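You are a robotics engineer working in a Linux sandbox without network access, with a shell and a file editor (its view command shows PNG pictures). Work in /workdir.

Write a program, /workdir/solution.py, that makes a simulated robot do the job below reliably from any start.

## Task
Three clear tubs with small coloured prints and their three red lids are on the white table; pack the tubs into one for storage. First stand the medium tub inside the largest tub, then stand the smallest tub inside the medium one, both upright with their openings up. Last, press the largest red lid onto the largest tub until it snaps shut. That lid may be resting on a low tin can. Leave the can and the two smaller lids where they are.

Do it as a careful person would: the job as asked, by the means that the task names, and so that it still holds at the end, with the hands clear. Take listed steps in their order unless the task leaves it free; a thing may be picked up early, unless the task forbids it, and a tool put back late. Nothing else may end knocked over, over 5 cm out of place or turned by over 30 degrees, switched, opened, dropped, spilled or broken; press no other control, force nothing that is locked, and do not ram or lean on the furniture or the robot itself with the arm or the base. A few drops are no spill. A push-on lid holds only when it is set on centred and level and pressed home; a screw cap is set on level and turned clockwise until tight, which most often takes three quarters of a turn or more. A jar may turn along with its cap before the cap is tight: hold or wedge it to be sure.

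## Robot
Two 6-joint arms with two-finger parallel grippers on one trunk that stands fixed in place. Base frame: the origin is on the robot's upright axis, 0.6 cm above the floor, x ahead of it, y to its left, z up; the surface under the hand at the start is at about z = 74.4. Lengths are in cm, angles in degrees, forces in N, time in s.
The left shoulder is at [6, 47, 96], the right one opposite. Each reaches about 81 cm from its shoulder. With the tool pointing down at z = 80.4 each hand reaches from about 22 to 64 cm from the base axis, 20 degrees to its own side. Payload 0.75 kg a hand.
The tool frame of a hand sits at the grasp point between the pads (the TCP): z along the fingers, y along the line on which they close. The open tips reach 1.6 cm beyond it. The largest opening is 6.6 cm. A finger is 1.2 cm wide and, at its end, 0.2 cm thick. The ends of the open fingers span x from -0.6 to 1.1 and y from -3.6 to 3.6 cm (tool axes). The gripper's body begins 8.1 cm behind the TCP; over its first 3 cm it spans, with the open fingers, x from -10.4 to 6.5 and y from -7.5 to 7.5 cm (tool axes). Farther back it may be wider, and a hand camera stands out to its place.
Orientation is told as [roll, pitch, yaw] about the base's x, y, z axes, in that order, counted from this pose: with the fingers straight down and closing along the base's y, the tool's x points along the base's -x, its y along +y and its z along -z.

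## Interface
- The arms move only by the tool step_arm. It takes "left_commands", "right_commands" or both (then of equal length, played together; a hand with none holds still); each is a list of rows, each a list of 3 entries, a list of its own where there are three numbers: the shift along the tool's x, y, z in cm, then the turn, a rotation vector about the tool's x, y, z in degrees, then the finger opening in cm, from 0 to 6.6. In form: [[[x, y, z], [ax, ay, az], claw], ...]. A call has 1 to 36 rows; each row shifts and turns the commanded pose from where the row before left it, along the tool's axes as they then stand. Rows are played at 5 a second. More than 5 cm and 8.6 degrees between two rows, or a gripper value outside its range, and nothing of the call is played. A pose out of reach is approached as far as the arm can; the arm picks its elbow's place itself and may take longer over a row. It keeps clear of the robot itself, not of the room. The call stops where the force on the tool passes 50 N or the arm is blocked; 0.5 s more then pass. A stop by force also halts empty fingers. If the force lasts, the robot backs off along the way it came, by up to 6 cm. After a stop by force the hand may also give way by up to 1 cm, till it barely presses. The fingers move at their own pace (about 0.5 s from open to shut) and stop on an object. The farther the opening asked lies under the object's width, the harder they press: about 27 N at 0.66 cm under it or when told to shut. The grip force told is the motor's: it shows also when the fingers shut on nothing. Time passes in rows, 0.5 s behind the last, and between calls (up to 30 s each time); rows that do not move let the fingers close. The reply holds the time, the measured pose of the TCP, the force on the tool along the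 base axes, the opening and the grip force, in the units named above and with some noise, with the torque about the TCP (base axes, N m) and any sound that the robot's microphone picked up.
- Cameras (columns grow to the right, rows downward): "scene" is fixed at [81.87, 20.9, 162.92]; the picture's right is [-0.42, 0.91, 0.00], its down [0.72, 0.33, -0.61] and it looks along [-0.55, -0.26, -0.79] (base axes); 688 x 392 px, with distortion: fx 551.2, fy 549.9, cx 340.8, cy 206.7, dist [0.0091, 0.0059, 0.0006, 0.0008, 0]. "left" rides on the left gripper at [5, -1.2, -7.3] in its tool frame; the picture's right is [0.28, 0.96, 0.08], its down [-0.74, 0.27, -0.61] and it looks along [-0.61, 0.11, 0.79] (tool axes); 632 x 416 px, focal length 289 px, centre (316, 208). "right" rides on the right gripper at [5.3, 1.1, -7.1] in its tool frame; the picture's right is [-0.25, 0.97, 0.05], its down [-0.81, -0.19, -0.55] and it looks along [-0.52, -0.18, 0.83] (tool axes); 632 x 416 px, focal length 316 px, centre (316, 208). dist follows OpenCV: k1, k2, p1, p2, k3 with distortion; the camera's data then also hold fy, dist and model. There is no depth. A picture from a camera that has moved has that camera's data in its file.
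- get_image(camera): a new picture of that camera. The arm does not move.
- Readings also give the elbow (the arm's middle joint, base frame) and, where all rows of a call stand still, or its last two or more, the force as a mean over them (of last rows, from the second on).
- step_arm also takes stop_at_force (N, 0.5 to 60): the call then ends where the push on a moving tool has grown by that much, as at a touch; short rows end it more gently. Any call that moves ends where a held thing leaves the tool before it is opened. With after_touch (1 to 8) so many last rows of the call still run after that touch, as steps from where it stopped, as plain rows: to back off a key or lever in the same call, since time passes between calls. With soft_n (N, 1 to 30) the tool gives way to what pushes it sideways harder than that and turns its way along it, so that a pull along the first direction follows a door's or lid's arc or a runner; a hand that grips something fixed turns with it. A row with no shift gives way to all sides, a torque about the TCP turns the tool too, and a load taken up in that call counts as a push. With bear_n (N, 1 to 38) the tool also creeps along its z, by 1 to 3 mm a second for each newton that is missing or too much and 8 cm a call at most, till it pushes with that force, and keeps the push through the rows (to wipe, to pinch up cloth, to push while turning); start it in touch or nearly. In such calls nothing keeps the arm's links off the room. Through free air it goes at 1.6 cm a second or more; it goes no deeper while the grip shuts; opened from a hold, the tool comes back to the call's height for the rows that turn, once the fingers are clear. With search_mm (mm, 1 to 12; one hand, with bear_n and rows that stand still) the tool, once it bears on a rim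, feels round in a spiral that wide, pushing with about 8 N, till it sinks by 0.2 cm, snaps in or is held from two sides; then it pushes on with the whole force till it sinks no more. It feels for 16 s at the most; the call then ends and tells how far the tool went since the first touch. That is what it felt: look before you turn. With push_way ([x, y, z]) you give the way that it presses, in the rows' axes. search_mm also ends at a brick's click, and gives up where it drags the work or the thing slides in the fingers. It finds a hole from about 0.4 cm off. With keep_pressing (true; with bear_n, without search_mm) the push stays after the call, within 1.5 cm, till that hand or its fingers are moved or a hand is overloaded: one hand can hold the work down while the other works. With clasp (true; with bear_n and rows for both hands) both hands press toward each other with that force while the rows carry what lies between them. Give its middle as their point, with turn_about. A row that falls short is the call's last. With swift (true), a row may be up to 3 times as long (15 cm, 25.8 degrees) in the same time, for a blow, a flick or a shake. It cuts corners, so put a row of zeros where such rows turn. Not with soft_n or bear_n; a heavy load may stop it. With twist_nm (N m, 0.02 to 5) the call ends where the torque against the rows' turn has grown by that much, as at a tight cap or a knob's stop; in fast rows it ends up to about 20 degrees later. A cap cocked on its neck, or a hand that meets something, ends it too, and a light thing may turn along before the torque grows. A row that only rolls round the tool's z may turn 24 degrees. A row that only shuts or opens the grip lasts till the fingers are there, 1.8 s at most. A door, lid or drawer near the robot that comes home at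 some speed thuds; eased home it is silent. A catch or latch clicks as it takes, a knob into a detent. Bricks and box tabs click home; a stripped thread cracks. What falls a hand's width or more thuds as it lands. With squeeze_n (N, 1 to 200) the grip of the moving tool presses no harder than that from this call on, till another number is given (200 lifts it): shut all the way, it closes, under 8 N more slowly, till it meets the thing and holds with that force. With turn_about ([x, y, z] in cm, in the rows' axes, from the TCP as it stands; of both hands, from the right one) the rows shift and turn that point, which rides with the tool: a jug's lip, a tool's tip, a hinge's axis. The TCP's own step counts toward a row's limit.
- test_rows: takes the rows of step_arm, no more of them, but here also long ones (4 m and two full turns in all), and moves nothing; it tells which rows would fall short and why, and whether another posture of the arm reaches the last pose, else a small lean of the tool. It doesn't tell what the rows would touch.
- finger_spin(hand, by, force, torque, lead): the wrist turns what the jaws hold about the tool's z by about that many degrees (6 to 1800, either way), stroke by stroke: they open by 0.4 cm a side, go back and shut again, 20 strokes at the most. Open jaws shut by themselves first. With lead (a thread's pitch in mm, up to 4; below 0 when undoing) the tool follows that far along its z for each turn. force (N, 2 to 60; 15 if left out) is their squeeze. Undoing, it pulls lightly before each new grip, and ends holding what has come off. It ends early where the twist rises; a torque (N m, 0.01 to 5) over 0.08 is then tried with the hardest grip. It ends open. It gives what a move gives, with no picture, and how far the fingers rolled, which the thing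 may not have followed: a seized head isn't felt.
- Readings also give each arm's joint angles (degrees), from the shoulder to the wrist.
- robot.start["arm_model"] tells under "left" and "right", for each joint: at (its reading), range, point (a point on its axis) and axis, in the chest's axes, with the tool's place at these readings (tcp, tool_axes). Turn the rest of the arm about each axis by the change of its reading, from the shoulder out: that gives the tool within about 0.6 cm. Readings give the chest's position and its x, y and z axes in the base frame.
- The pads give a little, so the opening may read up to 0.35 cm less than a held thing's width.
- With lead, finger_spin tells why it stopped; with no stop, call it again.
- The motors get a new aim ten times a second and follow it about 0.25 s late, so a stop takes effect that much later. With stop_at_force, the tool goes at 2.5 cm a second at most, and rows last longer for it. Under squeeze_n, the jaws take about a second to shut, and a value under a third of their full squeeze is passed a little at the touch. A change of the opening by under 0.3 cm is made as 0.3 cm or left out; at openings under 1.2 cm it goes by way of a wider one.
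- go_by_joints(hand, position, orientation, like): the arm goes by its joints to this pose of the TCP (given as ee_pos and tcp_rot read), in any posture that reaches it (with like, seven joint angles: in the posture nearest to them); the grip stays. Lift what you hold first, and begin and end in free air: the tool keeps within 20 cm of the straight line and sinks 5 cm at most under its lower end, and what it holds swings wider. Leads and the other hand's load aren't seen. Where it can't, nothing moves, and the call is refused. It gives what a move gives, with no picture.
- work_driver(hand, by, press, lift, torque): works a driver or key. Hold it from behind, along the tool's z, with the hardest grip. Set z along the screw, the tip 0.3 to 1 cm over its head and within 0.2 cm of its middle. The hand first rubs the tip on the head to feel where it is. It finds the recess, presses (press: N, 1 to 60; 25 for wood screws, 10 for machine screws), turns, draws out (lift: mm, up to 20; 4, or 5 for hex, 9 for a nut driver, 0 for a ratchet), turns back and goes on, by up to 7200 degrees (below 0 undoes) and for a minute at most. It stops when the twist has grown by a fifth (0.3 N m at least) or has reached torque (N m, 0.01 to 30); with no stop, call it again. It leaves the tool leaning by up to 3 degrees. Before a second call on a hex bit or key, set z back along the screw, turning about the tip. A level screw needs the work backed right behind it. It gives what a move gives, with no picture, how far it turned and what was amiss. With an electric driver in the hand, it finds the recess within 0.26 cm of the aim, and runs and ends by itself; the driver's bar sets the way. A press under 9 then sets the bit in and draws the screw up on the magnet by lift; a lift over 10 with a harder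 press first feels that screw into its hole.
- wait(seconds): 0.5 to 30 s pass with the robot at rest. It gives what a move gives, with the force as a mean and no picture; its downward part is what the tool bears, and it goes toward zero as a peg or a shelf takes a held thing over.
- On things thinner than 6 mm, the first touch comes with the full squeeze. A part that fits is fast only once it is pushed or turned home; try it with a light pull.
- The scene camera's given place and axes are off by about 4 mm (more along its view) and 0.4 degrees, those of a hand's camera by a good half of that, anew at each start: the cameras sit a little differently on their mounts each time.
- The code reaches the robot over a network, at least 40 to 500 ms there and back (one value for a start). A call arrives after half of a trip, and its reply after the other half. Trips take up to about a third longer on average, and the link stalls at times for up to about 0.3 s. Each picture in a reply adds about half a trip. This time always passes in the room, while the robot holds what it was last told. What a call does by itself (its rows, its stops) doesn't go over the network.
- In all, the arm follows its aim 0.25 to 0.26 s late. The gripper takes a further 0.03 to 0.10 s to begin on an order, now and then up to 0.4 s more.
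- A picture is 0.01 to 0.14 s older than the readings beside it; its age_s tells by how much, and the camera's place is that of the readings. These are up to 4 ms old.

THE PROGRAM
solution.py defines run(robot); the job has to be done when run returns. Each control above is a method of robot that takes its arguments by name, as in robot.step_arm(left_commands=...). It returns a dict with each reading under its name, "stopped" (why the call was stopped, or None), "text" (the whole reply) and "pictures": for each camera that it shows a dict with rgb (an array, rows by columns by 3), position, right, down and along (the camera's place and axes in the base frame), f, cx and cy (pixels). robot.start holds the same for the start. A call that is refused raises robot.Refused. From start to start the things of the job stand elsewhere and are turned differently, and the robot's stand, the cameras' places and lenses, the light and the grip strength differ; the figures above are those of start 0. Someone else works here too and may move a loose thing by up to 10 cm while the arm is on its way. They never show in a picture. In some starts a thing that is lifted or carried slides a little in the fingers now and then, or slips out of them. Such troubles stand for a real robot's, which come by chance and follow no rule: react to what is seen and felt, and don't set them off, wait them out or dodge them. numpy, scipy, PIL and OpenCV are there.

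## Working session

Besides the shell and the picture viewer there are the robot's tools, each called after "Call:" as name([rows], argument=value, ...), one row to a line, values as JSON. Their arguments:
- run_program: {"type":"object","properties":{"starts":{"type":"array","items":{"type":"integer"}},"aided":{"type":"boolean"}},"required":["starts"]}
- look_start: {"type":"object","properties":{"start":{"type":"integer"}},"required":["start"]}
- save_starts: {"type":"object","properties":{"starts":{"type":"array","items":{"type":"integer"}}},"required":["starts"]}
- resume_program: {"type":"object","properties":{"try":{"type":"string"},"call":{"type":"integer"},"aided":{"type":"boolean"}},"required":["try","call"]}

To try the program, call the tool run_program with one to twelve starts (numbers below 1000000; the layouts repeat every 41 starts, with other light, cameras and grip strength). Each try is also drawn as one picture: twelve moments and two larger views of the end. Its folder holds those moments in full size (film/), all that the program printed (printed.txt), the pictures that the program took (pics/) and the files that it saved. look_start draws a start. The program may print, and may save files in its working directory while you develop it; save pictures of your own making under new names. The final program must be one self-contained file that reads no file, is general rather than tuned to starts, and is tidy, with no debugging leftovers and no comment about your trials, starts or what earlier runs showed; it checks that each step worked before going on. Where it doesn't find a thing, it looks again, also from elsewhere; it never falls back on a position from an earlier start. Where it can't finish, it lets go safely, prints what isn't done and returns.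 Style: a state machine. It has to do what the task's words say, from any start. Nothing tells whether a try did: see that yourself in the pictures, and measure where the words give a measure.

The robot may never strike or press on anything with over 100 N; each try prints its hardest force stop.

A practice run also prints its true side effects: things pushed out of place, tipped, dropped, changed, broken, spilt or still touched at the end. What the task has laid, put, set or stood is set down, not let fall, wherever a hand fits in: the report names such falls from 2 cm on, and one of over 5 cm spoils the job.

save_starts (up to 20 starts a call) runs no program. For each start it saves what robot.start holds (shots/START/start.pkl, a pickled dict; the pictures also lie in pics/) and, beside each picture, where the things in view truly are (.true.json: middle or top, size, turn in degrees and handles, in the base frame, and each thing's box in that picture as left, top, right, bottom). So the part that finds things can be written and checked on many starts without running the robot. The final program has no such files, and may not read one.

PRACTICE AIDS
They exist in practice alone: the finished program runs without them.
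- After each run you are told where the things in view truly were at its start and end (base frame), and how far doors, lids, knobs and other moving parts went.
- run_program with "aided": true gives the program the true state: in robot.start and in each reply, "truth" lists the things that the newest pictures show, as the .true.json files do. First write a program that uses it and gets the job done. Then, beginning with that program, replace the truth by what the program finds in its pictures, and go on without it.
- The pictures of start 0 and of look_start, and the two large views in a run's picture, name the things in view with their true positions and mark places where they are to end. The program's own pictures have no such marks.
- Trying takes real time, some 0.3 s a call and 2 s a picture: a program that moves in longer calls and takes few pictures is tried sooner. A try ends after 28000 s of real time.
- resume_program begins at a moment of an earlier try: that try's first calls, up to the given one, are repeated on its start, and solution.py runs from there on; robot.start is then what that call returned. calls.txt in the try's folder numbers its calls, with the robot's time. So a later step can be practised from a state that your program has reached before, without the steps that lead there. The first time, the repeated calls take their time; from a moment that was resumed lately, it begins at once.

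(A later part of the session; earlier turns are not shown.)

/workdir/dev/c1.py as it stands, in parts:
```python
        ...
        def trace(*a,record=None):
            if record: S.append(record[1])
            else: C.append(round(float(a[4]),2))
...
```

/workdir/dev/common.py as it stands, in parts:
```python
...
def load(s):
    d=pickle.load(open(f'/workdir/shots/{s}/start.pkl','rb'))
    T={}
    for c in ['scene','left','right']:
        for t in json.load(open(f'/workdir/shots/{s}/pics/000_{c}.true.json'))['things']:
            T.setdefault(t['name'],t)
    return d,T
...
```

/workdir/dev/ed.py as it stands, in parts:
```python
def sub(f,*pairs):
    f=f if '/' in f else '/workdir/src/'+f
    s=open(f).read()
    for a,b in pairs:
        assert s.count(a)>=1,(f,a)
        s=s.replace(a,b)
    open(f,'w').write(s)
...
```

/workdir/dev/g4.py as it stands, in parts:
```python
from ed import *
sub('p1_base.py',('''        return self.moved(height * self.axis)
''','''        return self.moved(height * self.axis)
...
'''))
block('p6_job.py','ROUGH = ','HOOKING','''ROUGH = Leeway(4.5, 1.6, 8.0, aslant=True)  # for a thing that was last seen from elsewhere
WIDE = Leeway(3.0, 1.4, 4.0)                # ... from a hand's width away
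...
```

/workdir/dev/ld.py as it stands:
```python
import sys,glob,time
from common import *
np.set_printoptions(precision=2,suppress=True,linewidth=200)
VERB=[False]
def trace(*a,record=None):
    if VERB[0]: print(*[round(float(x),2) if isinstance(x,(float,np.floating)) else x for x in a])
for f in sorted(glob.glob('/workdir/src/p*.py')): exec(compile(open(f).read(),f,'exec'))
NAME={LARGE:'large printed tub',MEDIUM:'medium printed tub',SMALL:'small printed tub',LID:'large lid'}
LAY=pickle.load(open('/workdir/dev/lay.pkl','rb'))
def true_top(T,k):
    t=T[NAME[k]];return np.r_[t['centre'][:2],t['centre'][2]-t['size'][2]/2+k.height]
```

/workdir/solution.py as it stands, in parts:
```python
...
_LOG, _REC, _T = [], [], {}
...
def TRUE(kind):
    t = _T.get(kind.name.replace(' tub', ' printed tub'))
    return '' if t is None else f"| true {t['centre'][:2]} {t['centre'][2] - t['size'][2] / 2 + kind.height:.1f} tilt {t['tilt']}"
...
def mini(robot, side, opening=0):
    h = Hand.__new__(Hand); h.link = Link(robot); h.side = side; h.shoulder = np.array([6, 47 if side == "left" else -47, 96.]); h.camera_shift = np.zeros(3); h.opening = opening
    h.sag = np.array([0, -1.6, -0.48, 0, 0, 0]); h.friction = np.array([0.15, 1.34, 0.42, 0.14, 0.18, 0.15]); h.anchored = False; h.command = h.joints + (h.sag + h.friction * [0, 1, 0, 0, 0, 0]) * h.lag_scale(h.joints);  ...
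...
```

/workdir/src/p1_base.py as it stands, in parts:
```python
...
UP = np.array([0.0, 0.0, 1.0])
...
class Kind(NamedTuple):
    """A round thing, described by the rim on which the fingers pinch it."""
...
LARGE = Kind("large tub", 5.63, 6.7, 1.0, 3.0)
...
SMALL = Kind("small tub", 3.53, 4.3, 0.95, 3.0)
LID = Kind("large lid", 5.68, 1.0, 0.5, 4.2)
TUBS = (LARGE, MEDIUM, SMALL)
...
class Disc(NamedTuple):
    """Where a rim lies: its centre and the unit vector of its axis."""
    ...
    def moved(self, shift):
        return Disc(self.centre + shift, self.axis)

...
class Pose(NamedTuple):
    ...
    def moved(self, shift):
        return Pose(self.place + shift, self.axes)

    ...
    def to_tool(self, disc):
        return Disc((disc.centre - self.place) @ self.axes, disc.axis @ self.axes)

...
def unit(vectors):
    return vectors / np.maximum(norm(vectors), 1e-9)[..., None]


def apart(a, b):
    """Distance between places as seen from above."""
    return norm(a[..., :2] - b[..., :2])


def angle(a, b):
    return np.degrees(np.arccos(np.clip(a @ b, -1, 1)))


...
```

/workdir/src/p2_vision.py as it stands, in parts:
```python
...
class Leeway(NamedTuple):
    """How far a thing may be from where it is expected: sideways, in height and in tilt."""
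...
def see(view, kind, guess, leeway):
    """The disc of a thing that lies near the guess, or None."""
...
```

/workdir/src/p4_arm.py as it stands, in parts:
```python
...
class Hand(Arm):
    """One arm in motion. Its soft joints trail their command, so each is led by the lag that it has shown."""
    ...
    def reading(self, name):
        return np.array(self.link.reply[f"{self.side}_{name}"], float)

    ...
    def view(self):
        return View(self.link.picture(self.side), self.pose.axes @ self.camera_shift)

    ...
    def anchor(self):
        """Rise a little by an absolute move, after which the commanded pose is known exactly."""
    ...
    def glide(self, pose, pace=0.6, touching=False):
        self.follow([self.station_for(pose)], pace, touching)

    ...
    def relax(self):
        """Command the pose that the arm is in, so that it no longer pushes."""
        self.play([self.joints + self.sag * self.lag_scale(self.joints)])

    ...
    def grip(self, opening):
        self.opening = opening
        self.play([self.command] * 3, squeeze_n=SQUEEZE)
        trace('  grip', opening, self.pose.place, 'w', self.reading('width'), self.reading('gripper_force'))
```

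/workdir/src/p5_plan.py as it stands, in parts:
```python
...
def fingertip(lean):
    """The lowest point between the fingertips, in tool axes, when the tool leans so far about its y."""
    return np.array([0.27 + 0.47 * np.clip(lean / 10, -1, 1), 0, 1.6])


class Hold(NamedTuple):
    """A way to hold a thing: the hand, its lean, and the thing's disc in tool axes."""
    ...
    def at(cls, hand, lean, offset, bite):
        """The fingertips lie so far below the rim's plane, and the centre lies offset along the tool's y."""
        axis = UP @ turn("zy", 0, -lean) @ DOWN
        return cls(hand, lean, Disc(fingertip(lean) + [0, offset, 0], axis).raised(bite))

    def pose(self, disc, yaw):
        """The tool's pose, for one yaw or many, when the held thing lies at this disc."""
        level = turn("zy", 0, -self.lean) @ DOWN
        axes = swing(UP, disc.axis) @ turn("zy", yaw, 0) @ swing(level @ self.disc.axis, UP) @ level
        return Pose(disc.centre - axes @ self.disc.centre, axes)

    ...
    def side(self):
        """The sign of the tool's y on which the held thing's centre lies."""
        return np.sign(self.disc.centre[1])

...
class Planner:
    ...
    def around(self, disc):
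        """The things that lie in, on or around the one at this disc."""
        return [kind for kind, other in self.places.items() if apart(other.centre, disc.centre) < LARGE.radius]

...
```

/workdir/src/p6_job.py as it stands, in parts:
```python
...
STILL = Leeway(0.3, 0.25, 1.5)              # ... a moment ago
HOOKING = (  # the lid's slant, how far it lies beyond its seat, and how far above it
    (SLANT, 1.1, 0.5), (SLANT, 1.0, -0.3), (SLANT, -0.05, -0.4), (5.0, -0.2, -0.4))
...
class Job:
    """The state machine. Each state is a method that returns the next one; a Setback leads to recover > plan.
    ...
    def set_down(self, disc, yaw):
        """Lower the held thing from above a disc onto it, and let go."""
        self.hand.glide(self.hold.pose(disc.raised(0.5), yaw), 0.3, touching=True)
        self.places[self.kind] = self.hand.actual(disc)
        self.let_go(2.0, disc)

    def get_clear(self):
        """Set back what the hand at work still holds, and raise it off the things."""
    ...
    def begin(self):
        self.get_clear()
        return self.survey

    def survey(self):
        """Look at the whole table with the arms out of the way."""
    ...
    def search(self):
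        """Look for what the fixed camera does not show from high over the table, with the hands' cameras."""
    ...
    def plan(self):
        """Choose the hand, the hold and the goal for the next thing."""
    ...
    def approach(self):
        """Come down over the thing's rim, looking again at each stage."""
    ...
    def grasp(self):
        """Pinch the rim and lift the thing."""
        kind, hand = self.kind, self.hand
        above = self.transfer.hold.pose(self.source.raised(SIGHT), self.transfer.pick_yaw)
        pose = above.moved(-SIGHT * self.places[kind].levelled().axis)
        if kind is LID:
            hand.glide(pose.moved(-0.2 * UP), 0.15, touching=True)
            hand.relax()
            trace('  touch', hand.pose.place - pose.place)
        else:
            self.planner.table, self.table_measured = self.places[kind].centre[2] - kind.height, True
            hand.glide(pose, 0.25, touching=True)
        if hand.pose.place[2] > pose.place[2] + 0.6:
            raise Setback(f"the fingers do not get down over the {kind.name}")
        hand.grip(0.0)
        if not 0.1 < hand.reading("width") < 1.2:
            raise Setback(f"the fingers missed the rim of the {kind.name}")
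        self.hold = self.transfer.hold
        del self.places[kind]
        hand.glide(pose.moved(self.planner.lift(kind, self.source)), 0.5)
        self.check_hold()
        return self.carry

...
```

View /workdir/dev/t.png

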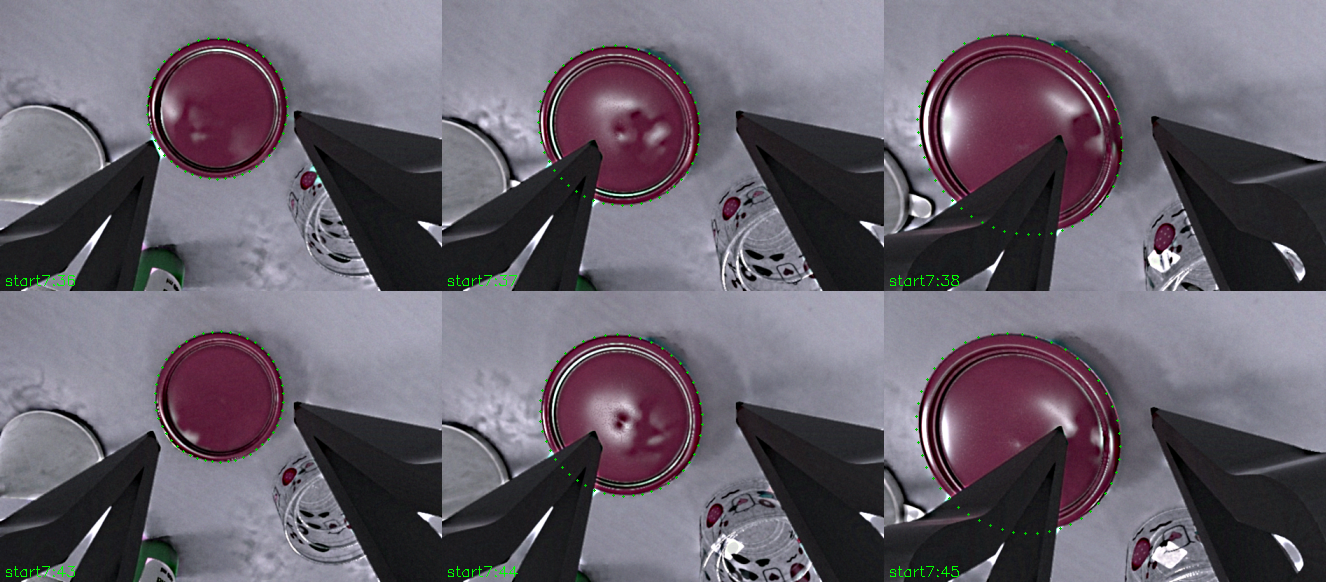

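```bash
cd /workdir; cat dev/mk.sh; grep -n -A25 'def mini' dev/*.py | head -60; grep -nE ' 13[0-9]\.' runs/032_start7/calls.txt | cut -c1-160; for r in 028 029 032; do for d in runs/${r}_start*; do echo $d $(grep -E '^  option' $d/trace.txt | tail -1 | cut -c9-45) $(grep -A1 -E '^  touch' $d/trace.txt | head -2 | tr '\n' ' '); done; done; python3 -c "
import json,glob
for f in glob.glob('shots/7/pics/*scene*.true.json'):
    t=json.load(open(f))
    for x in (t if isinstance(t,list) else t.get('things',t)): print(x)
"
```

```text
# mk.sh [extra python text]  -> development build
cd /workdir; cat src/p*.py dev/dbg.txt > solution.py; printf '%s\n' "$1" >> solution.py; python3 -c "import solution"
85:85 130.7 s step_arm
86:86 130.8 s get_image
87:87 132.8 s step_arm
88:88 133.0 s get_image
89:89 135.4 s step_arm
90:90 136.2 s step_arm
91:91 138.7 s step_arm
runs/028_start17 left 3.79 -43 [0.14 5.68 1.23] [-41. touch [ 0.22 -0.1 -0.07] grip 0.0 [48.62 27.31 79.58] w 0.78 19.1
runs/028_start18 left 0.44 10 [0.65 5.68 1.11] [-34.6 touch [ 0.08 -0.05 0.08] grip 0.0 [40.68 26.71 81.21] w 0.75 17.0
runs/028_start19 left 3.22 -43 [0.14 5.68 1.23] [ -34 touch [ 0.16 -0.18 -0.03] grip 0.0 [56.33 21.42 81.13] w 0.73 17.8
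runs/028_start20 left 2.74 -43 [0.14 5.68 1.23] [-50. touch [ 0.06 -0.1 -0.13] grip 0.0 [39.56 25.6 80.94] w 0.74 17.7
runs/028_start21 left 0.66 -18 [-0.05 5.68 1.12] [ touch [ 0.15 -0.06 0.01] grip 0.0 [45.14 33.53 80.33] w 0.75 21.6
runs/028_start22 left 4.76 -43 [0.14 5.68 1.23] [-51. touch [ 0.1 -0.12 0.03] grip 0.0 [38.8 29.46 80.55] w 0.8 15.1
runs/028_start23 left 2.71 -37 [0.1 5.68 1.2 ] [ -46 touch [-0.04 -0.06 0.03] grip 0.0 [54. 20.82 80.03] w 0.77 21.6
runs/028_start24 left 0.71 -18 [-0.05 5.68 1.12] [- touch [ 0.19 -0.13 -0.02] grip 0.0 [49.24 21.82 80.15] w 0.74 16.8
runs/028_start25 left 0.66 10 [0.65 5.68 1.11] [-27.3 touch [0.07 0.02 0.02] grip 0.0 [41.09 26.98 80.51] w 0.82 16.7
runs/028_start26 left 0.01 0 [0.27 5.68 1.1 ] [-30.45 touch [ 0.09 -0.03 0.04] grip 0.0 [39.66 28.23 80.43] w 0.76 22.3
runs/028_start27 left 0.19 0 [0.27 5.68 1.1 ] [-36.27 touch [ 0.04 -0.09 0.03] grip 0.0 [40.42 23.43 80.56] w 0.81 17.2
runs/028_start28 left 0.37 10 [0.65 5.68 1.11] [-36.5 touch [ 0.07 -0. -0.07] grip 0.0 [43.48 19.62 80.88] w 0.78 23.0
runs/029_start29 left 1.51 -31 [0.06 5.68 1.17] [-54. touch [ 0.15 0.09 -0.01] grip 0.0 [35.97 22.47 81.65] w 0.71 21.8
runs/029_start30 left 1.53 -31 [0.06 5.68 1.17] [-38. touch [ 0.02 -0.06 0.06] grip 0.0 [50.05 25.4 80.02] w 0.73 22.3
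runs/029_start31 left 0.34 0 [0.27 5.68 1.1 ] [-31.74 touch [ 0.14 -0.01 -0.04] grip 0.0 [41.69 25.53 81.01] w 0.82 21.3
runs/029_start32 left 0.3 -10 [-0.11 5.68 1.11] [ 6 touch [-0.02 0.06 -0.05] grip 0.0 [27.99 93.16 81.45] w 0.78 18.9
runs/029_start33 left 0.19 -10 [-0.11 5.68 1.11] [- touch [ 0.24 -0.15 -0.01] grip 0.0 [39.35 25.55 81.14] w 0.73 23.9
runs/029_start34 left 0.85 0 [0.27 5.68 1.1 ] [-30.13 touch [ 0.14 -0.01 -0.02] grip 0.0 [40.66 27.59 80.7 ] w 0.78 18.7
runs/029_start35 left 1.36 -31 [0.06 5.68 1.17] [ -36 touch [ 0.21 -0.19 0.05] grip 0.0 [48.31 29.7 79.63] w 0.72 18.2
runs/029_start36 left 0.96 -25 [0.01 5.68 1.15] [ -33 touch [0.1 0.09 0.03] grip 0.0 [50.36 26.62 79.41] w 0.82 16.3
runs/029_start37 left 0.35 10 [0.65 5.68 1.11] [-33.0 touch [ 0.02 -0.17 0.01] grip 0.0 [46.17 19.97 81.17] w 0.82 22.2
runs/029_start38 right 0.01 0 [ 0.27 -5.68 1.1 ] [46 touch [ 0.11 -0.08 0.04] grip 0.0 [46.47 7.04 81.43] w 0.73 22.1
runs/029_start39 left 2.37 -37 [0.1 5.68 1.2 ] [ -28 touch [ 0.32 -0.12 0.03] grip 0.0 [55.09 33.93 81.21] w 0.73 23.5
runs/029_start40 left 0.89 -25 [0.01 5.68 1.15] [ -43 touch [ 0.01 -0.17 -0. ] grip 0.0 [40.33 27.12 80.43] w 0.8 17.3
runs/032_start0 right 0.81 10 [ 0.65 -5.68 1.11] [ touch [ 0.19 0. -0.13] grip 0.0 [36.82 28.96 80.03] w 0.73 20.5
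runs/032_start10 right 0.83 -18 [-0.05 -5.68 1.12] [ touch [ 0.17 -0.04 -0.06] grip 0.0 [35.26 20.97 80.03] w 0.72 22.3
runs/032_start11 left 2.08 18 [0.59 5.68 1.12] [-45.4 touch [-0.02 -0.03 0. ] grip 0.0 [51.72 8.8 79.62] w 0.8 22.3
runs/032_start12 left 1.41 -31 [0.06 5.68 1.17] [-52. touch [ 0.25 -0.21 0.01] grip 0.0 [33.79 24.77 80.69] w 0.8 17.4
runs/032_start15 left 0.3 0 [0.27 5.68 1.1 ] [-34.03 touch [ 0.11 -0.07 -0.07] grip 0.0 [34.07 28.31 80.41] w 0.8 19.4
runs/032_start2 left 2.56 -37 [0.1 5.68 1.2 ] [ -36 touch [ 0.22 -0.16 0.04] grip 0.0 [49.94 26.02 80.49] w 0.77 21.5
runs/032_start3 left 0.01 0 [0.27 5.68 1.1 ] [-31.8 touch [ 0.11 -0.12 0.03] grip 0.0 [37.2 27.56 79.62] w 0.81 20.6
runs/032_start39 left 1.68 -31 [0.06 5.68 1.17] [ -26 touch [ 0.25 -0.13 -0.02] grip 0.0 [55. 33.98 81.09] w 0.73 23.5
runs/032_start57 right 3.52 -37 [ 0.1 -5.68 1.2 ] [ touch [ 0.06 0.01 -0.05] grip 0.0 [54.11 16.8 81.42] w 0.78 20.2
runs/032_start7 right 6.36 31 [ 0.48 -5.68 1.17] [- touch [ 0.14 -0.06 0.09] grip 0.0 [ 60.28 -79.69 81.73] w 0.0 20.4
runs/032_start71 right 0.05 0 [ 0.27 -5.68 1.1 ] [45 touch [ 0.29 -0.14 -0.06] grip 0.0 [51.37 26.95 80.08] w 0.7 23.6
runs/032_start8 left 0.22 -10 [-0.11 5.68 1.11] [- touch [ 0.02 -0.1 0.11] grip 0.0 [44.89 24.05 81.41] w 0.74 19.3
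{'name': 'medium printed tub', 'centre': [18.6, -109.4, 78.6], 'size': [9.6, 9.6, 5.6], 'yaw': -149.0, 'tilt': 0, 'foot_top_z': [75.8, 81.4], 'box': [161, 218, 215, 271]}
{'name': 'tub large', 'top': [47.5, -84.0, 76.1], 'size': [9.1, 9.1], 'yaw': 2.0}
{'name': 'small printed tub', 'centre': [11.2, -92.6, 78.0], 'size': [7.3, 7.3, 4.4], 'yaw': 59.0, 'tilt': 0, 'foot_top_z': [75.8, 80.2], 'box': [224, 157, 260, 195]}
{'name': 'tub medium', 'top': [18.6, -109.4, 76.1], 'size': [7.6, 7.6], 'yaw': -149.0}
{'name': 'large printed tub', 'centre': [47.5, -84.0, 79.2], 'size': [11.5, 11.5, 6.8], 'yaw': 2.0, 'tilt': 0, 'foot_top_z': [75.8, 82.6], 'box': [348, 248, 410, 313]}
{'name': 'washing-up liquid pump', 'centre': [43.5, -61.3, 93.7], 'handles': [[43.2, -60.1, 94.9]], 'moves': 'slides', 'axis': [0.0, 0.0, -1.0], 'now': -0.0, 'shut_open': [0.0, 1.3], 'box': [445, 156, 479, 199]}
{'name': 'washing-up liquid', 'centre': [43.2, -60.1, 83.2], 'size': [7.2, 7.2, 14.7], 'yaw': 17.0, 'tilt': 0, 'foot_top_z': [75.8, 90.5], 'box': [435, 166, 481, 222]}
```

```bash
cd /workdir; cat dev/dbg.txt; python3 -c "
import json,glob,collections
rows=[]
for s in range(120):
  for f in glob.glob(f'shots/{s}/pics/*scene*.true.json'):
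    t=json.load(open(f))
    t=(t if isinstance(t,list) else t.get('things',t))
    d={x['name']:x for x in t}
    l=[x for x in t if 'large' in x['name'] and 'lid' in x['name']]
    c=[x for x in t if 'can' in x['name']]
    if l and c and s<41: print(s,l[0]['size'],c[0]['size'],round(((l[0]['centre'][0]-c[0]['centre'][0])**2+(l[0]['centre'][1]-c[0]['centre'][1])**2)**.5,1), end=' | ')
    if l: rows.append(tuple(l[0]['size']))
print(collections.Counter(rows))
"; ls runs/032_start7 runs/032_start7/film
```

```text
# ---- development layer ----
import pickle, traceback
np.set_printoptions(precision=2, suppress=True, linewidth=250)
_LOG, _REC, _T = [], [], {}
def trace(*a, record=None):
    _LOG.append(' '.join(str(round(float(x), 2) if isinstance(x, (float, np.floating)) else x) for x in a).replace('array', '').replace('np.float64', ''))
    if record: _REC.append(record)
def TRUE(kind):
    t = _T.get(kind.name.replace(' tub', ' printed tub'))
    return '' if t is None else f"| true {t['centre'][:2]} {t['centre'][2] - t['size'][2] / 2 + kind.height:.1f} tilt {t['tilt']}"
_see, _see_held = see, see_held
def see(view, kind, guess, leeway, *a):
    d = _see(view, kind, guess, leeway, *a)
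    _REC.append(('see', view.n, kind.name, tuple(guess), tuple(leeway), None, d and tuple(d), dict(_T)))
    return d
def see_held(view, kind, guess, pinch):
    d = _see_held(view, kind, guess, pinch)
    _REC.append(('see', view.n, kind.name, tuple(guess), None, pinch, d and tuple(d), dict(_T)))
    return d
_vinit = View.__init__
def _vi(s, picture, shift=0.0):
    _vinit(s, picture, shift); s.n = sum(r[0] == 'view' for r in _REC); _REC.append(('view', dict(s.__dict__))); _LOG.append(f'  view {s.n}')
View.__init__ = _vi
class _Proxy:
    def __init__(s, r): s.r = r; s.start = r.start; s.Refused = r.Refused; s.note(r.start)
    def note(s, x):
        for t in x.get('truth') or []: _T[t['name']] = t
        extra = [l for l in x['text'].split('\n') if not l.startswith(('left_', 'right_', 'chest', 'time', 'every row')) and 'joints allow' not in l]
        if extra and not x.get('pictures'): _LOG.append('  TEXT ' + ' / '.join(extra)[:300])
        return x
    def __getattr__(s, n): return lambda **k: s.note(getattr(s.r, n)(**k))
def run(robot):
    try: MAIN(_Proxy(robot))
    except Exception: _LOG.append(traceback.format_exc()); raise
    finally: open('trace.txt', 'w').write('\n'.join(_LOG) + '\n'); pickle.dump(_REC, open('rec.pkl', 'wb'))
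def MAIN(robot): Job(robot).run()
def mini(robot, side, opening=0):
    h = Hand.__new__(Hand); h.link = Link(robot); h.side = side; h.shoulder = np.array([6, 47 if side == "left" else -47, 96.]); h.camera_shift = np.zeros(3); h.opening = opening
    h.sag = np.array([0, -1.6, -0.48, 0, 0, 0]); h.friction = np.array([0.15, 1.34, 0.42, 0.14, 0.18, 0.15]); h.anchored = False; h.command = h.joints + (h.sag + h.friction * [0, 1, 0, 0, 0, 0]) * h.lag_scale(h.joints); return h
1 [12.1, 12.1, 1.0] [8.5, 8.5, 3.8] 0.0 | 2 [12.1, 12.1, 1.0] [8.5, 8.5, 3.8] 0.0 | 3 [12.1, 12.1, 1.0] [8.5, 8.5, 3.8] 0.0 | 4 [12.1, 12.1, 1.0] [8.5, 8.5, 3.8] 0.0 | 6 [12.1, 12.1, 1.0] [8.5, 8.5, 3.8] 0.0 | 8 [12.1, 12.1, 1.0] [8.5, 8.5, 3.8] 0.0 | 10 [12.1, 12.1, 1.0] [8.5, 8.5, 3.8] 0.0 | 11 [12.1, 12.1, 1.0] [8.5, 8.5, 3.8] 0.0 | 13 [12.1, 12.1, 1.0] [8.5, 8.5, 3.8] 0.0 | 14 [12.1, 12.1, 1.0] [8.5, 8.5, 3.8] 0.0 | 15 [12.1, 12.1, 1.0] [8.5, 8.5, 3.8] 0.0 | 16 [12.1, 12.1, 1.0] [8.5, 8.5, 3.8] 0.0 | 17 [12.1, 12.1, 1.0] [8.5, 8.5, 3.8] 0.0 | 18 [12.1, 12.1, 1.0] [8.5, 8.5, 3.8] 0.0 | 19 [12.1, 12.1, 1.0] [8.5, 8.5, 3.8] 0.0 | 20 [12.1, 12.1, 1.0] [8.5, 8.5, 3.8] 0.0 | 21 [12.1, 12.1, 1.0] [8.5, 8.5, 3.8] 0.1 | 22 [12.1, 12.1, 1.0] [8.5, 8.5, 3.8] 0.0 | 23 [12.1, 12.1, 1.0] [8.5, 8.5, 3.8] 0.0 | 24 [12.1, 12.1, 1.0] [8.5, 8.5, 3.8] 0.0 | 25 [12.1, 12.1, 1.0] [8.5, 8.5, 3.8] 0.0 | 26 [12.1, 12.1, 1.0] [8.5, 8.5, 3.8] 0.0 | 27 [12.1, 12.1, 1.0] [8.5, 8.5, 3.8] 0.0 | 28 [12.1, 12.1, 1.0] [8.5, 8.5, 3.8] 0.0 | 29 [12.1, 12.1, 1.0] [8.5, 8.5, 3.8] 0.0 | 30 [12.1, 12.1, 1.0] [8.5, 8.5, 3.8] 0.0 | 31 [12.1, 12.1, 1.0] [8.5, 8.5, 3.8] 0.0 | 34 [12.1, 12.1, 1.0] [8.5, 8.5, 3.8] 0.0 | 35 [12.1, 12.1, 1.0] [8.5, 8.5, 3.8] 0.0 | 36 [12.1, 12.1, 1.0] [8.5, 8.5, 3.8] 0.0 | 37 [12.1, 12.1, 1.0] [8.5, 8.5, 3.8] 0.0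 | 38 [12.1, 12.1, 1.0] [8.5, 8.5, 3.8] 0.0 | 40 [12.1, 12.1, 1.0] [8.5, 8.5, 3.8] 0.0 | Counter({(12.1, 12.1, 1.0): 112})
runs/032_start7:
calls.txt
film
film.png
pics
printed.txt
rec.pkl
solution.py
trace.txt

runs/032_start7/film:
00_0s.png
01_14s.png
02_43s.png
03_61s.png
04_87s.png
05_110s.png
06_140s.png
07_168s.png
08_216s.png
09_256s.png
10_317s.png
11_364s.png
```

```bash
cd /workdir; cat > dev/x7.txt <<'EOF'
def MAIN(robot):
    h = mini(robot, 'right', 4.2); h.vertical = UP
    rec = pickle.load(open('/workdir/runs/032_start7/rec.pkl','rb')) if 0 else None
    hold = Hold.at(h, -18, -LID.radius, LID.bite)
    p0 = h.pose
    h.anchor()
    h.glide(p0, 0.4)
    g = Disc(np.array([61.49,-73.82,80.75]), unit(np.array([-0.033,-0.07,1])))
    def L(tag, g):
        d = see(h.view(), LID, g, Leeway(2.5, 1.0, 10.0, aslant=True))
        t = d and h.pose.to_tool(d)
        trace('L', tag, h.pose.place, None if d is None else (d.centre, np.degrees(d.axis[:2]), 'tipdepth', -(fingertip(-18) - t.centre) @ t.axis, 'inner', -(fingertip(-18)+[0,-2.1,0] - t.centre) @ t.axis), h.reading('contact_force'), TRUE(LID))
        return d or g
    g = L('start', g)
    p0 = h.pose
    for dz in (1.5, 2.0, 2.2, 2.4, 2.6, 2.8):
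        h.glide(p0.moved(-dz*UP), 0.15, touching=True)
        g = L(dz, g)
    h.relax(); g = L('relax', g)
    for o in (3.4, 2.6, 1.8, 1.2, 0):
        h.grip(o); g = L(o, g)
EOF
sh dev/mk.sh "$(cat dev/x7.txt)"
```

```text
(no output)
```

Call:
resume_program(try="032_start7", call=88, aided=true)

```text
start 7: the program ran to its end; ended at 155 s after 27 calls; force stops 0; side effects: tub large/cap is still touched; picture: runs/033_start7/film.png
truly, at the start (base frame, cm): medium printed tub middle [18.6, -109.4, 78.6], turned -149.0 degrees; tub large top [47.5, -84.0, 76.1], turned 2.0 degrees; small printed tub middle [11.2, -92.6, 78.0], turned 59.0 degrees; tub medium top [18.6, -109.4, 76.1], turned -149.0 degrees; large printed tub middle [47.5, -84.0, 79.2], turned 2.0 degrees; washing-up liquid pump middle [43.5, -61.3, 93.7], slid to -0.0 (shut 0.0, open 1.3); washing-up liquid middle [43.2, -60.1, 83.2], turned 17.0 degrees
truly, at the end (base frame, cm): medium printed tub middle [47.6, -84.2, 78.9], turned -117.0 degrees; tub large top [47.5, -83.8, 76.1], turned 6.0 degrees; small printed tub middle [48.2, -83.8, 78.6], turned 106.0 degrees; tub medium top [47.6, -84.2, 76.4], turned -117.0 degrees; large printed tub middle [47.5, -83.8, 79.2], turned 6.0 degrees; large lid middle [61.3, -73.5, 79.8], turned -130.0 degrees; funnel middle [60.4, -55.6, 82.1], turned -122.0 degrees; washing-up liquid middle [43.2, -60.1, 83.2], turned 17.0 degrees; washing-up liquid pump middle [43.5, -61.3, 93.7], slid to -0.0 (shut 0.0, open 1.3); small lid middle [47.0, -106.0, 76.3], turned -82.0 degrees
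truly, parts that move: washing-up liquid pump slides from 0 (shut) to 13 (open) mm: -0 at the start, -0 to -0 on the way, -0 at the end
```

```bash
cd /workdir; D=$(ls -dt runs/* | head -1); echo $D; grep -E '^L|grip|Trace|Error' $D/trace.txt | cut -c1-260
```

```text
runs/033_start7
L start [ 59.89 -79.26  83.84] (([ 61.5 , -73.86,  80.8 ]), ([-2.08, -4.1 ]), 'tipdepth', (-1.89333202691027), 'inner', (-1.9123461467959886)) [ 26.1 -18.8  -3.2] | true [60.8, -73.6] 80.3 tilt 0
L 1.5 [ 59.77 -79.22  81.95] (([ 61.45, -74.02,  80.82]), ([-1.83, -3.85]), 'tipdepth', (0.05617118531302085), 'inner', (0.026098507540736095)) [-7.5  6.7  4.3] | true [60.8, -73.6] 80.3 tilt 0
L 2.0 [ 59.83 -79.27  81.83] (([ 61.49, -74.02,  80.82]), ([-1.85, -3.98]), 'tipdepth', (0.1604108290577343), 'inner', (0.132065951412329)) [0.  0.2 0.8] | true [60.8, -73.6] 80.3 tilt 0
L 2.2 [ 59.77 -79.26  81.53] (([ 61.43, -74.06,  80.81]), ([-1.86, -3.87]), 'tipdepth', (0.46619430209716584), 'inner', (0.437304652581308)) [ 2.7 -2.3  4.8] | true [60.8, -73.6] 80.3 tilt 0
L 2.4 [ 59.93 -79.32  81.46] (([ 61.47, -74.06,  80.81]), ([-1.89, -3.89]), 'tipdepth', (0.5268460278223815), 'inner', (0.5026581809186397)) [-21.5  14.5   2.1] | true [60.9, -73.6] 80.3 tilt 0
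L 2.6 [ 59.95 -79.34  81.39] (([ 61.51, -74.07,  80.78]), ([-1.88, -3.94]), 'tipdepth', (0.5593630762628273), 'inner', (0.5373412959103055)) [-6.3  3.3  8.5] | true [60.9, -73.6] 80.3 tilt 0
L 2.8 [ 59.94 -79.32  81.41] (([ 61.5 , -74.05,  80.79]), ([-1.95, -3.78]), 'tipdepth', (0.5643367541416077), 'inner', (0.5369500613833176)) [-13.7   8.6   6.5] | true [60.9, -73.6] 80.3 tilt 0
L relax [ 59.94 -79.33  81.43] (([ 61.51, -74.05,  80.79]), ([-1.8 , -3.88]), 'tipdepth', (0.5396632201070297), 'inner', (0.5114743825757282)) [-6.4  4.2 -2.3] | true [60.9, -73.6] 80.3 tilt 0
  grip 3.4 [ 59.94 -79.32  81.44] w 3.38 0.1
L 3.4 [ 59.94 -79.32  81.44] (([ 61.44, -74.43,  80.77]), ([-1.99, -3.84]), 'tipdepth', (0.5342300785794125), 'inner', (0.5057240303968272)) [-1.   1.3 -1.1] | true [60.9, -74.0] 80.3 tilt 0
  grip 2.6 [ 59.95 -79.3   81.43] w 2.7 1.1
L 2.6 [ 59.95 -79.3   81.43] (([ 61.4 , -74.71,  80.78]), ([-1.93, -3.88]), 'tipdepth', (0.5711113751247968), 'inner', (0.543687611779961)) [-1.8  0.2 -1.3] | true [60.9, -74.3] 80.3 tilt 0
  grip 1.8 [ 59.95 -79.33  81.46] w 1.91 0.0
L 1.8 [ 59.95 -79.33  81.46] (([ 61.46, -74.37,  80.79]), ([-2.09, -4.02]), 'tipdepth', (0.511222792476095), 'inner', (0.489997241278231)) [-2.1  1.6 -1.5] | true [60.9, -73.9] 80.3 tilt 0
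  grip 1.2 [ 59.94 -79.33  81.46] w 1.22 0.1
L 1.2 [ 59.94 -79.33  81.46] (([ 61.56, -74.05,  80.83]), ([-1.65, -3.66]), 'tipdepth', (0.5741483196070086), 'inner', (0.5404402321452475)) [-0.8  2.  -2. ] | true [61.0, -73.6] 80.3 tilt 0
  grip 0 [ 59.91 -79.35  81.46] w 0.76 21.0
L 0 [ 59.91 -79.35  81.46] (([ 61.87, -74.  ,  80.9 ]), ([-1.76, -4.18]), 'tipdepth', (0.575394890741477), 'inner', (0.5648143593251141)) [-3.1  1.1 -0.1] | true [61.3, -73.5] 80.3 tilt 1
```

```bash
cd /workdir; D=runs/032_start7; grep -B8 -A6 -E 'STATE grasp (132|160|230)' $D/trace.txt | grep -vE 'cand|found|view' | cut -c1-250; grep -E 'move|TEXT' runs/033_start7/trace.txt | cut -c1-250
```

```text
  saw large lid [ 61.46 -73.52  80.63] [-2.28 -4.56] | true [60.8, -73.6] 80.3 tilt 0
  move right [ 59.88 -79.24  83.71] err [-0.17  0.08 -0.  ] lag [-0.23 -0.49 -0.48  0.5  -0.3  -0.2 ] way [-1.  1. -1.  1.  1. -1.] F [-19.9  15.2   1.6] w 4.21 j4 46
  saw large lid [ 61.49 -73.82  80.75] [-1.92 -4.06] | true [60.8, -73.6] 80.3 tilt 0
STATE grasp 132.8
  move right [ 60.24 -79.66  81.48] err [ 0.15 -0.06  0.3 ] lag [-0.03 -0.83  0.68 -0.09 -0.98 -0.15] way [-0.  1. -1. -0. -1. -1.] F [-16.5  11.2   5.3] w 4.25 j4 46
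  touch [ 0.14 -0.06  0.09]
  grip 0.0 [ 60.28 -79.69  81.73] w 0.0 20.4
SETBACK grasp the fingers missed the rim of the large lid
STATE recover 138.7
  grip 1.5 [ 60.28 -79.69  81.73] w 1.51 0.0
--
  saw large lid [ 62.64 -75.54  80.78] [-1.12 -6.97] | true [62.0, -75.6] 80.4 tilt 3
  move right [ 61.29 -81.54  83.61] err [ 0.   -0.07 -0.02] lag [-0.05 -1.55  1.54  0.03 -1.32 -0.12] way [-1.  1. -1.  1. -1. -1.] F [-15.4  12.    3.3] w 4.18 j4 24
  saw large lid [ 62.72 -75.81  80.88] [-0.88 -6.69] | true [62.0, -75.6] 80.4 tilt 3
STATE grasp 160.8
  move right [ 61.17 -81.86  80.32] err [-0.22 -0.13 -0.75] lag [ 0.15 -2.02  1.81  0.24 -1.02 -0.39] way [ 0.  1.  1. -1. -1. -1.] F [ 9.4 -7.6  3.6] w 4.18 j4 24
  touch [-0.01 -0.25 -0.09]
  grip 0.0 [ 61.26 -81.93  80.63] w 0.0 0.0
SETBACK grasp the fingers missed the rim of the large lid
STATE recover 166.6
  grip 1.5 [ 61.24 -81.94  80.65] w 1.51 0.1
--
  saw large lid [ 64.44 -82.04  78.82] [  3.1  -22.26] | true [64.4, -82.1] 78.7 tilt 19
  move right [ 65.82 -78.16  84.04] err [ 0.08 -0.06  0.03] lag [ 0.2  -1.02  1.19  0.12 -0.78 -0.01] way [ 1.  1.  1.  1. -1.  0.] F [ 1.9 -1.8  3.9] w 4.21 j4 45
  saw large lid [ 64.13 -82.21  78.56] [  3.57 -22.36] | true [64.4, -82.1] 78.7 tilt 19
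STATE grasp 230.8
  move right [ 65.39 -77.65  81.26] err [ 0.11 -0.15  0.09] lag [ 0.18 -0.91  1.04  0.19 -0.39  0.03] way [ 1.  1.  1.  1. -1. -1.] F [ 9.3 -7.5  5.1] w 4.21 j4 49
  touch [ 0.12 -0.21  0.04]
  grip 0.0 [ 65.53 -77.79  81.65] w 0.04 0.0
SETBACK grasp the fingers missed the rim of the large lid
STATE recover 236.7
  grip 1.5 [ 65.55 -77.71  81.59] w 1.55 0.1
  move right [ 59.89 -79.26  83.84] err [0.01 0.   0.11] lag [ 0.1  -3.12  0.27  0.16 -0.54 -0.43] way [ 1. -1.  1.  1. -1. -1.] F [ 26.1 -18.8  -3.2] w 4.21 j4 46
  move right [ 59.77 -79.22  81.95] err [-0.12  0.04 -0.39] lag [-0.02 -0.64  0.05  0.34 -0.4  -0.2 ] way [ 0.  1.  1.  1. -1. -1.] F [-7.5  6.7  4.3] w 4.21 j4 47
  move right [ 59.83 -79.27  81.83] err [-0.06 -0.01 -0.01] lag [ 0.02 -1.58  0.1   0.03 -0.49  0.1 ] way [-0.  0.  1.  1. -1. -1.] F [0.  0.2 0.8] w 4.21 j4 47
  move right [ 59.77 -79.26  81.53] err [-0.12  0.   -0.11] lag [ 0.2  -0.25 -0.23 -0.1  -0.26  0.27] way [ 1.  1.  1. -1. -1.  1.] F [ 2.7 -2.3  4.8] w 4.21 j4 47
  move right [ 59.93 -79.32  81.46] err [ 0.04 -0.06  0.02] lag [ 0.18 -0.27 -0.87  0.09 -0.05  0.29] way [ 1.  1. -1.  1. -1.  1.] F [-21.5  14.5   2.1] w 4.21 j4 47
  move right [ 59.95 -79.34  81.39] err [ 0.06 -0.08  0.15] lag [ 0.12 -0.13 -0.06 -0.07  0.02  0.08] way [ 1.  1.  1. -0. -1.  1.] F [-6.3  3.3  8.5] w 4.21 j4 47
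  move right [ 59.94 -79.32  81.41] err [ 0.05 -0.06  0.37] lag [ 0.1   0.12 -0.31  0.02  0.05 -0.42] way [ 1.  1.  1. -0.  0. -1.] F [-13.7   8.6   6.5] w 4.21 j4 47
```

```bash
cd /workdir; cat > dev/x7.txt <<'EOF'
def MAIN(robot):
    h = mini(robot, 'right', 4.2); h.vertical = UP
    h.command = h.joints
    g = Disc(np.array([61.49,-74.02,80.75]), unit(np.array([-0.033,-0.07,1])))
    def L(tag, g):
        d = see(h.view(), LID, g, Leeway(2.5, 1.0, 10.0, aslant=True))
        t = d and h.pose.to_tool(d)
        trace('L', tag, h.pose.place, h.reading('tcp_rot'), None if d is None else (t.centre, np.degrees(d.axis[:2]), 'tipdepth', -(fingertip(-18) - t.centre) @ t.axis), h.reading('contact_force'), TRUE(LID))
        return d or g
    g = L('start', g)
    if h.reading('width') < 1: return
    for o in (3.4, 2.6, 2.0, 1.4, 0):
        h.grip(o); g = L(o, g)
EOF
sh dev/mk.sh "$(cat dev/x7.txt)"
```

```text
(no output)
```

Call:
resume_program(try="032_start7", call=90, aided=true)

```text
start 7: the program ran to its end; ended at 146 s after 11 calls; force stops 0; side effects: tub large/cap is still touched; picture: runs/034_start7/film.png
truly, at the start (base frame, cm): medium printed tub middle [18.6, -109.4, 78.6], turned -149.0 degrees; tub large top [47.5, -84.0, 76.1], turned 2.0 degrees; small printed tub middle [11.2, -92.6, 78.0], turned 59.0 degrees; tub medium top [18.6, -109.4, 76.1], turned -149.0 degrees; large printed tub middle [47.5, -84.0, 79.2], turned 2.0 degrees; washing-up liquid pump middle [43.5, -61.3, 93.7], slid to -0.0 (shut 0.0, open 1.3); washing-up liquid middle [43.2, -60.1, 83.2], turned 17.0 degrees
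truly, at the end (base frame, cm): medium printed tub middle [47.6, -84.2, 78.9], turned -117.0 degrees; tub large top [47.5, -83.8, 76.1], turned 6.0 degrees; small printed tub middle [48.2, -83.8, 78.6], turned 106.0 degrees; tub medium top [47.6, -84.2, 76.4], turned -117.0 degrees; large printed tub middle [47.5, -83.8, 79.2], turned 6.0 degrees; large lid middle [61.5, -73.8, 79.9], turned -130.0 degrees; funnel middle [60.4, -55.6, 82.1], turned -122.0 degrees; washing-up liquid middle [43.2, -60.1, 83.2], turned 17.0 degrees; washing-up liquid pump middle [43.5, -61.3, 93.7], slid to -0.0 (shut 0.0, open 1.3); small lid middle [47.0, -106.0, 76.3], turned -82.0 degrees
truly, parts that move: washing-up liquid pump slides from 0 (shut) to 13 (open) mm: -0 at the start, -0 to -0 on the way, -0 at the end
```

Call:
resume_program(try="032_start7", call=91, aided=true)

```text
start 7: the program ran to its end; ended at 139 s after 1 calls; force stops 0; side effects: the hand isn't clear of tub large/cap; picture: runs/035_start7/film.png
truly, at the start (base frame, cm): medium printed tub middle [18.6, -109.4, 78.6], turned -149.0 degrees; tub large top [47.5, -84.0, 76.1], turned 2.0 degrees; small printed tub middle [11.2, -92.6, 78.0], turned 59.0 degrees; tub medium top [18.6, -109.4, 76.1], turned -149.0 degrees; large printed tub middle [47.5, -84.0, 79.2], turned 2.0 degrees; washing-up liquid pump middle [43.5, -61.3, 93.7], slid to -0.0 (shut 0.0, open 1.3); washing-up liquid middle [43.2, -60.1, 83.2], turned 17.0 degrees
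truly, at the end (base frame, cm): medium printed tub middle [47.6, -84.2, 78.9], turned -117.0 degrees; tub large top [47.5, -83.8, 76.1], turned 6.0 degrees; small printed tub middle [48.2, -83.8, 78.6], turned 106.0 degrees; tub medium top [47.6, -84.2, 76.4], turned -117.0 degrees; large printed tub middle [47.5, -83.8, 79.2], turned 6.0 degrees; large lid middle [62.0, -75.6, 79.9], turned -148.0 degrees; funnel middle [60.4, -55.6, 82.1], turned -122.0 degrees; washing-up liquid middle [43.2, -60.1, 83.2], turned 17.0 degrees; washing-up liquid pump middle [43.5, -61.3, 93.7], slid to -0.0 (shut 0.0, open 1.3); small lid middle [47.0, -106.0, 76.3], turned -82.0 degrees
truly, parts that move: washing-up liquid pump slides from 0 (shut) to 13 (open) mm: -0 at the start, -0 to -0 on the way, -0 at the end
```

```bash
cd /workdir; for D in runs/034_start7 runs/035_start7; do echo $D; grep -E '^L|grip|Trace|Error' $D/trace.txt | cut -c1-260; done; cd dev; python3 c4.py 0.55 4 034_start7:0-5 035_start7:0-0
```

```text
runs/034_start7
L start [ 60.22 -79.67  81.48] [ -4.7  19.3 168.6] (([ 0.05, -5.61,  1.2 ]), ([-1.87, -3.93]), 'tipdepth', (0.48371183651816607)) [-7.5  5.1 -2.3] | true [61.0, -73.7] 80.3 tilt 0
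  grip 3.4 [ 60.26 -79.66  81.66] w 3.35 0.0
L 3.4 [ 60.26 -79.66  81.66] [ -4.7  19.2 168.7] (([-0.02, -5.47,  1.34]), ([-1.94, -3.85]), 'tipdepth', (0.32673798480707245)) [-14.1  10.5  -2.8] | true [61.0, -73.8] 80.3 tilt 0
  grip 2.6 [ 60.26 -79.71  81.43] w 2.66 0.0
L 2.6 [ 60.26 -79.71  81.43] [ -4.5  19.5 168.8] (([ 0.14, -5.47,  1.01]), ([-2.1 , -6.41]), 'tipdepth', (0.4350961643218083)) [ 21.9 -16.3   1.1] | true [61.0, -73.9] 80.4 tilt 2
  grip 2.0 [ 60.25 -79.69  81.43] w 1.94 0.1
L 2.0 [ 60.25 -79.69  81.43] [ -4.6  19.4 168.8] (([ 0.21, -5.15,  0.86]), ([-2.71, -8.58]), 'tipdepth', (0.4144333429958616)) [-2.3  3.3 -1.8] | true [61.0, -74.2] 80.6 tilt 5
  grip 1.4 [ 60.22 -79.66  81.42] w 1.37 0.0
L 1.4 [ 60.22 -79.66  81.42] [ -4.6  19.3 168.8] (([ 0.3 , -5.34,  0.86]), ([-2.71, -8.24]), 'tipdepth', (0.46174559546507843)) [-3.8  3.7 -2.1] | true [61.1, -74.0] 80.6 tilt 5
  grip 0 [ 60.2  -79.68  81.59] w 0.72 18.6
L 0 [ 60.2  -79.68  81.59] [ -4.7  19.1 168.5] (([ 0.51, -5.53,  1.32]), ([-1.82, -5.17]), 'tipdepth', (0.39862730884475084)) [-11.1   7.7  -0.2] | true [61.5, -73.8] 80.4 tilt 1
runs/035_start7
L start [ 60.26 -79.7   81.72] [ -4.7  19.3 168.8] (([ 1.06, -3.77,  1.69]), ([-1.3 , -7.05]), 'tipdepth', (0.15164175640236013)) [-0.6  0.5 -1.2] | true [62.0, -75.6] 80.4 tilt 3
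```

View /workdir/dev/t.png

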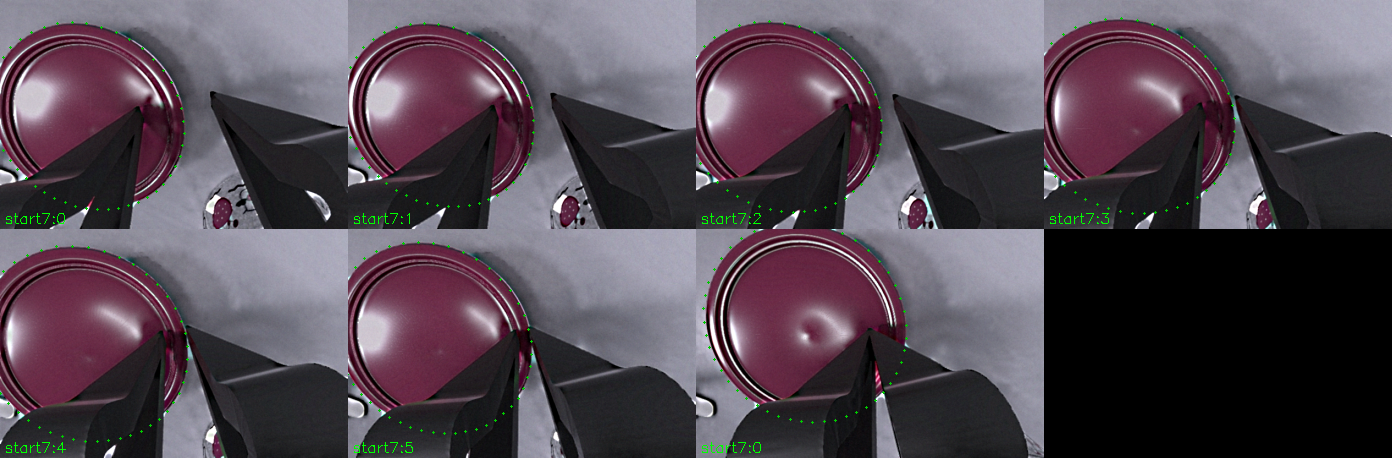

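```bash
cd /workdir; cp -r src dev/src_v4; cat dev/ed.py; cat > dev/e.py <<'EOF'
from ed import *
sub('p1_base.py', ('LID = Kind("large lid", 5.68, 1.0, 0.5, 4.2)', 'LID = Kind("large lid", 5.68, 1.0, 0.5, 5.0)'))
sub('p6_job.py', ('''            hand.glide(pose.moved(-0.2 * UP), 0.15, touching=True)
            hand.relax()
''', '''            if LARGE not in self.planner.around(self.source):
                pose = pose.moved(INSET * self.transfer.hold.side * pose.axes[:, 1])
            hand.glide(pose.moved(-0.2 * UP), 0.15, touching=True)
            hand.relax()
'''),
('HOOKING = (', '''INSET = 1.3  # the fingers shut so far inside the lid's rim, over the can, where they cannot tip the lid
HOOKING = ('''))
EOF
cd dev; python3 e.py; cd ..; cat > dev/xg.txt <<'EOF'
def MAIN(robot):
    global INSET
    j = Job(robot); j.todo = [LID]
    relax = Hand.relax
    j.begin(); s = j.survey()
    if s == j.search: j.search()
    for n in range(9):
        v = 'BCA'[n % 2 if n < 6 else 2]
        INSET = 0 if v == 'A' else 1.3
        Hand.relax = (lambda s: None) if v == 'C' else relax
        try:
            if n == 0 or bad:
                while j.plan() == j.survey:
                    if j.survey() == j.search: j.search()
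            bad = False
            j.approach(); t0 = TRUE(LID)
            j.grasp()
            h = j.hold
            trace('RES', v, j.hand.side[0], h.lean, 'w', j.hand.reading('width'), 'depth', -(fingertip(h.lean) - h.disc.centre) @ h.disc.axis, 'tilt', angle(h.disc.axis, j.transfer.hold.disc.axis), 'dx', (h.disc.centre - j.transfer.hold.disc.centre)[0])
            can = [t for k, t in _T.items() if 'can' in k]
            src = j.source
            if can and apart(np.array(can[0]['centre']), src.centre) < 4:
                true = np.array(eval(t0.split('true ')[1].split(']')[0] + ']'))
                src = src.moved(np.r_[np.array(can[0]['centre'][:2]) - true, 0])
            j.set_down(src, j.transfer.pick_yaw)
        except Setback as e:
            trace('RES', v, 'FAIL', str(e)); bad = True
            j.get_clear()
EOF
sh dev/mk.sh "$(cat dev/xg.txt)"
```

```text
def sub(f,*pairs):
    f=f if '/' in f else '/workdir/src/'+f
    s=open(f).read()
    for a,b in pairs:
        assert s.count(a)>=1,(f,a)
        s=s.replace(a,b)
    open(f,'w').write(s)
def block(f,a,b,new):
    f=f if '/' in f else '/workdir/src/'+f
    s=open(f).read();i=s.index(a);j=s.index(b,i+1);open(f,'w').write(s[:i]+new+s[j:])
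```

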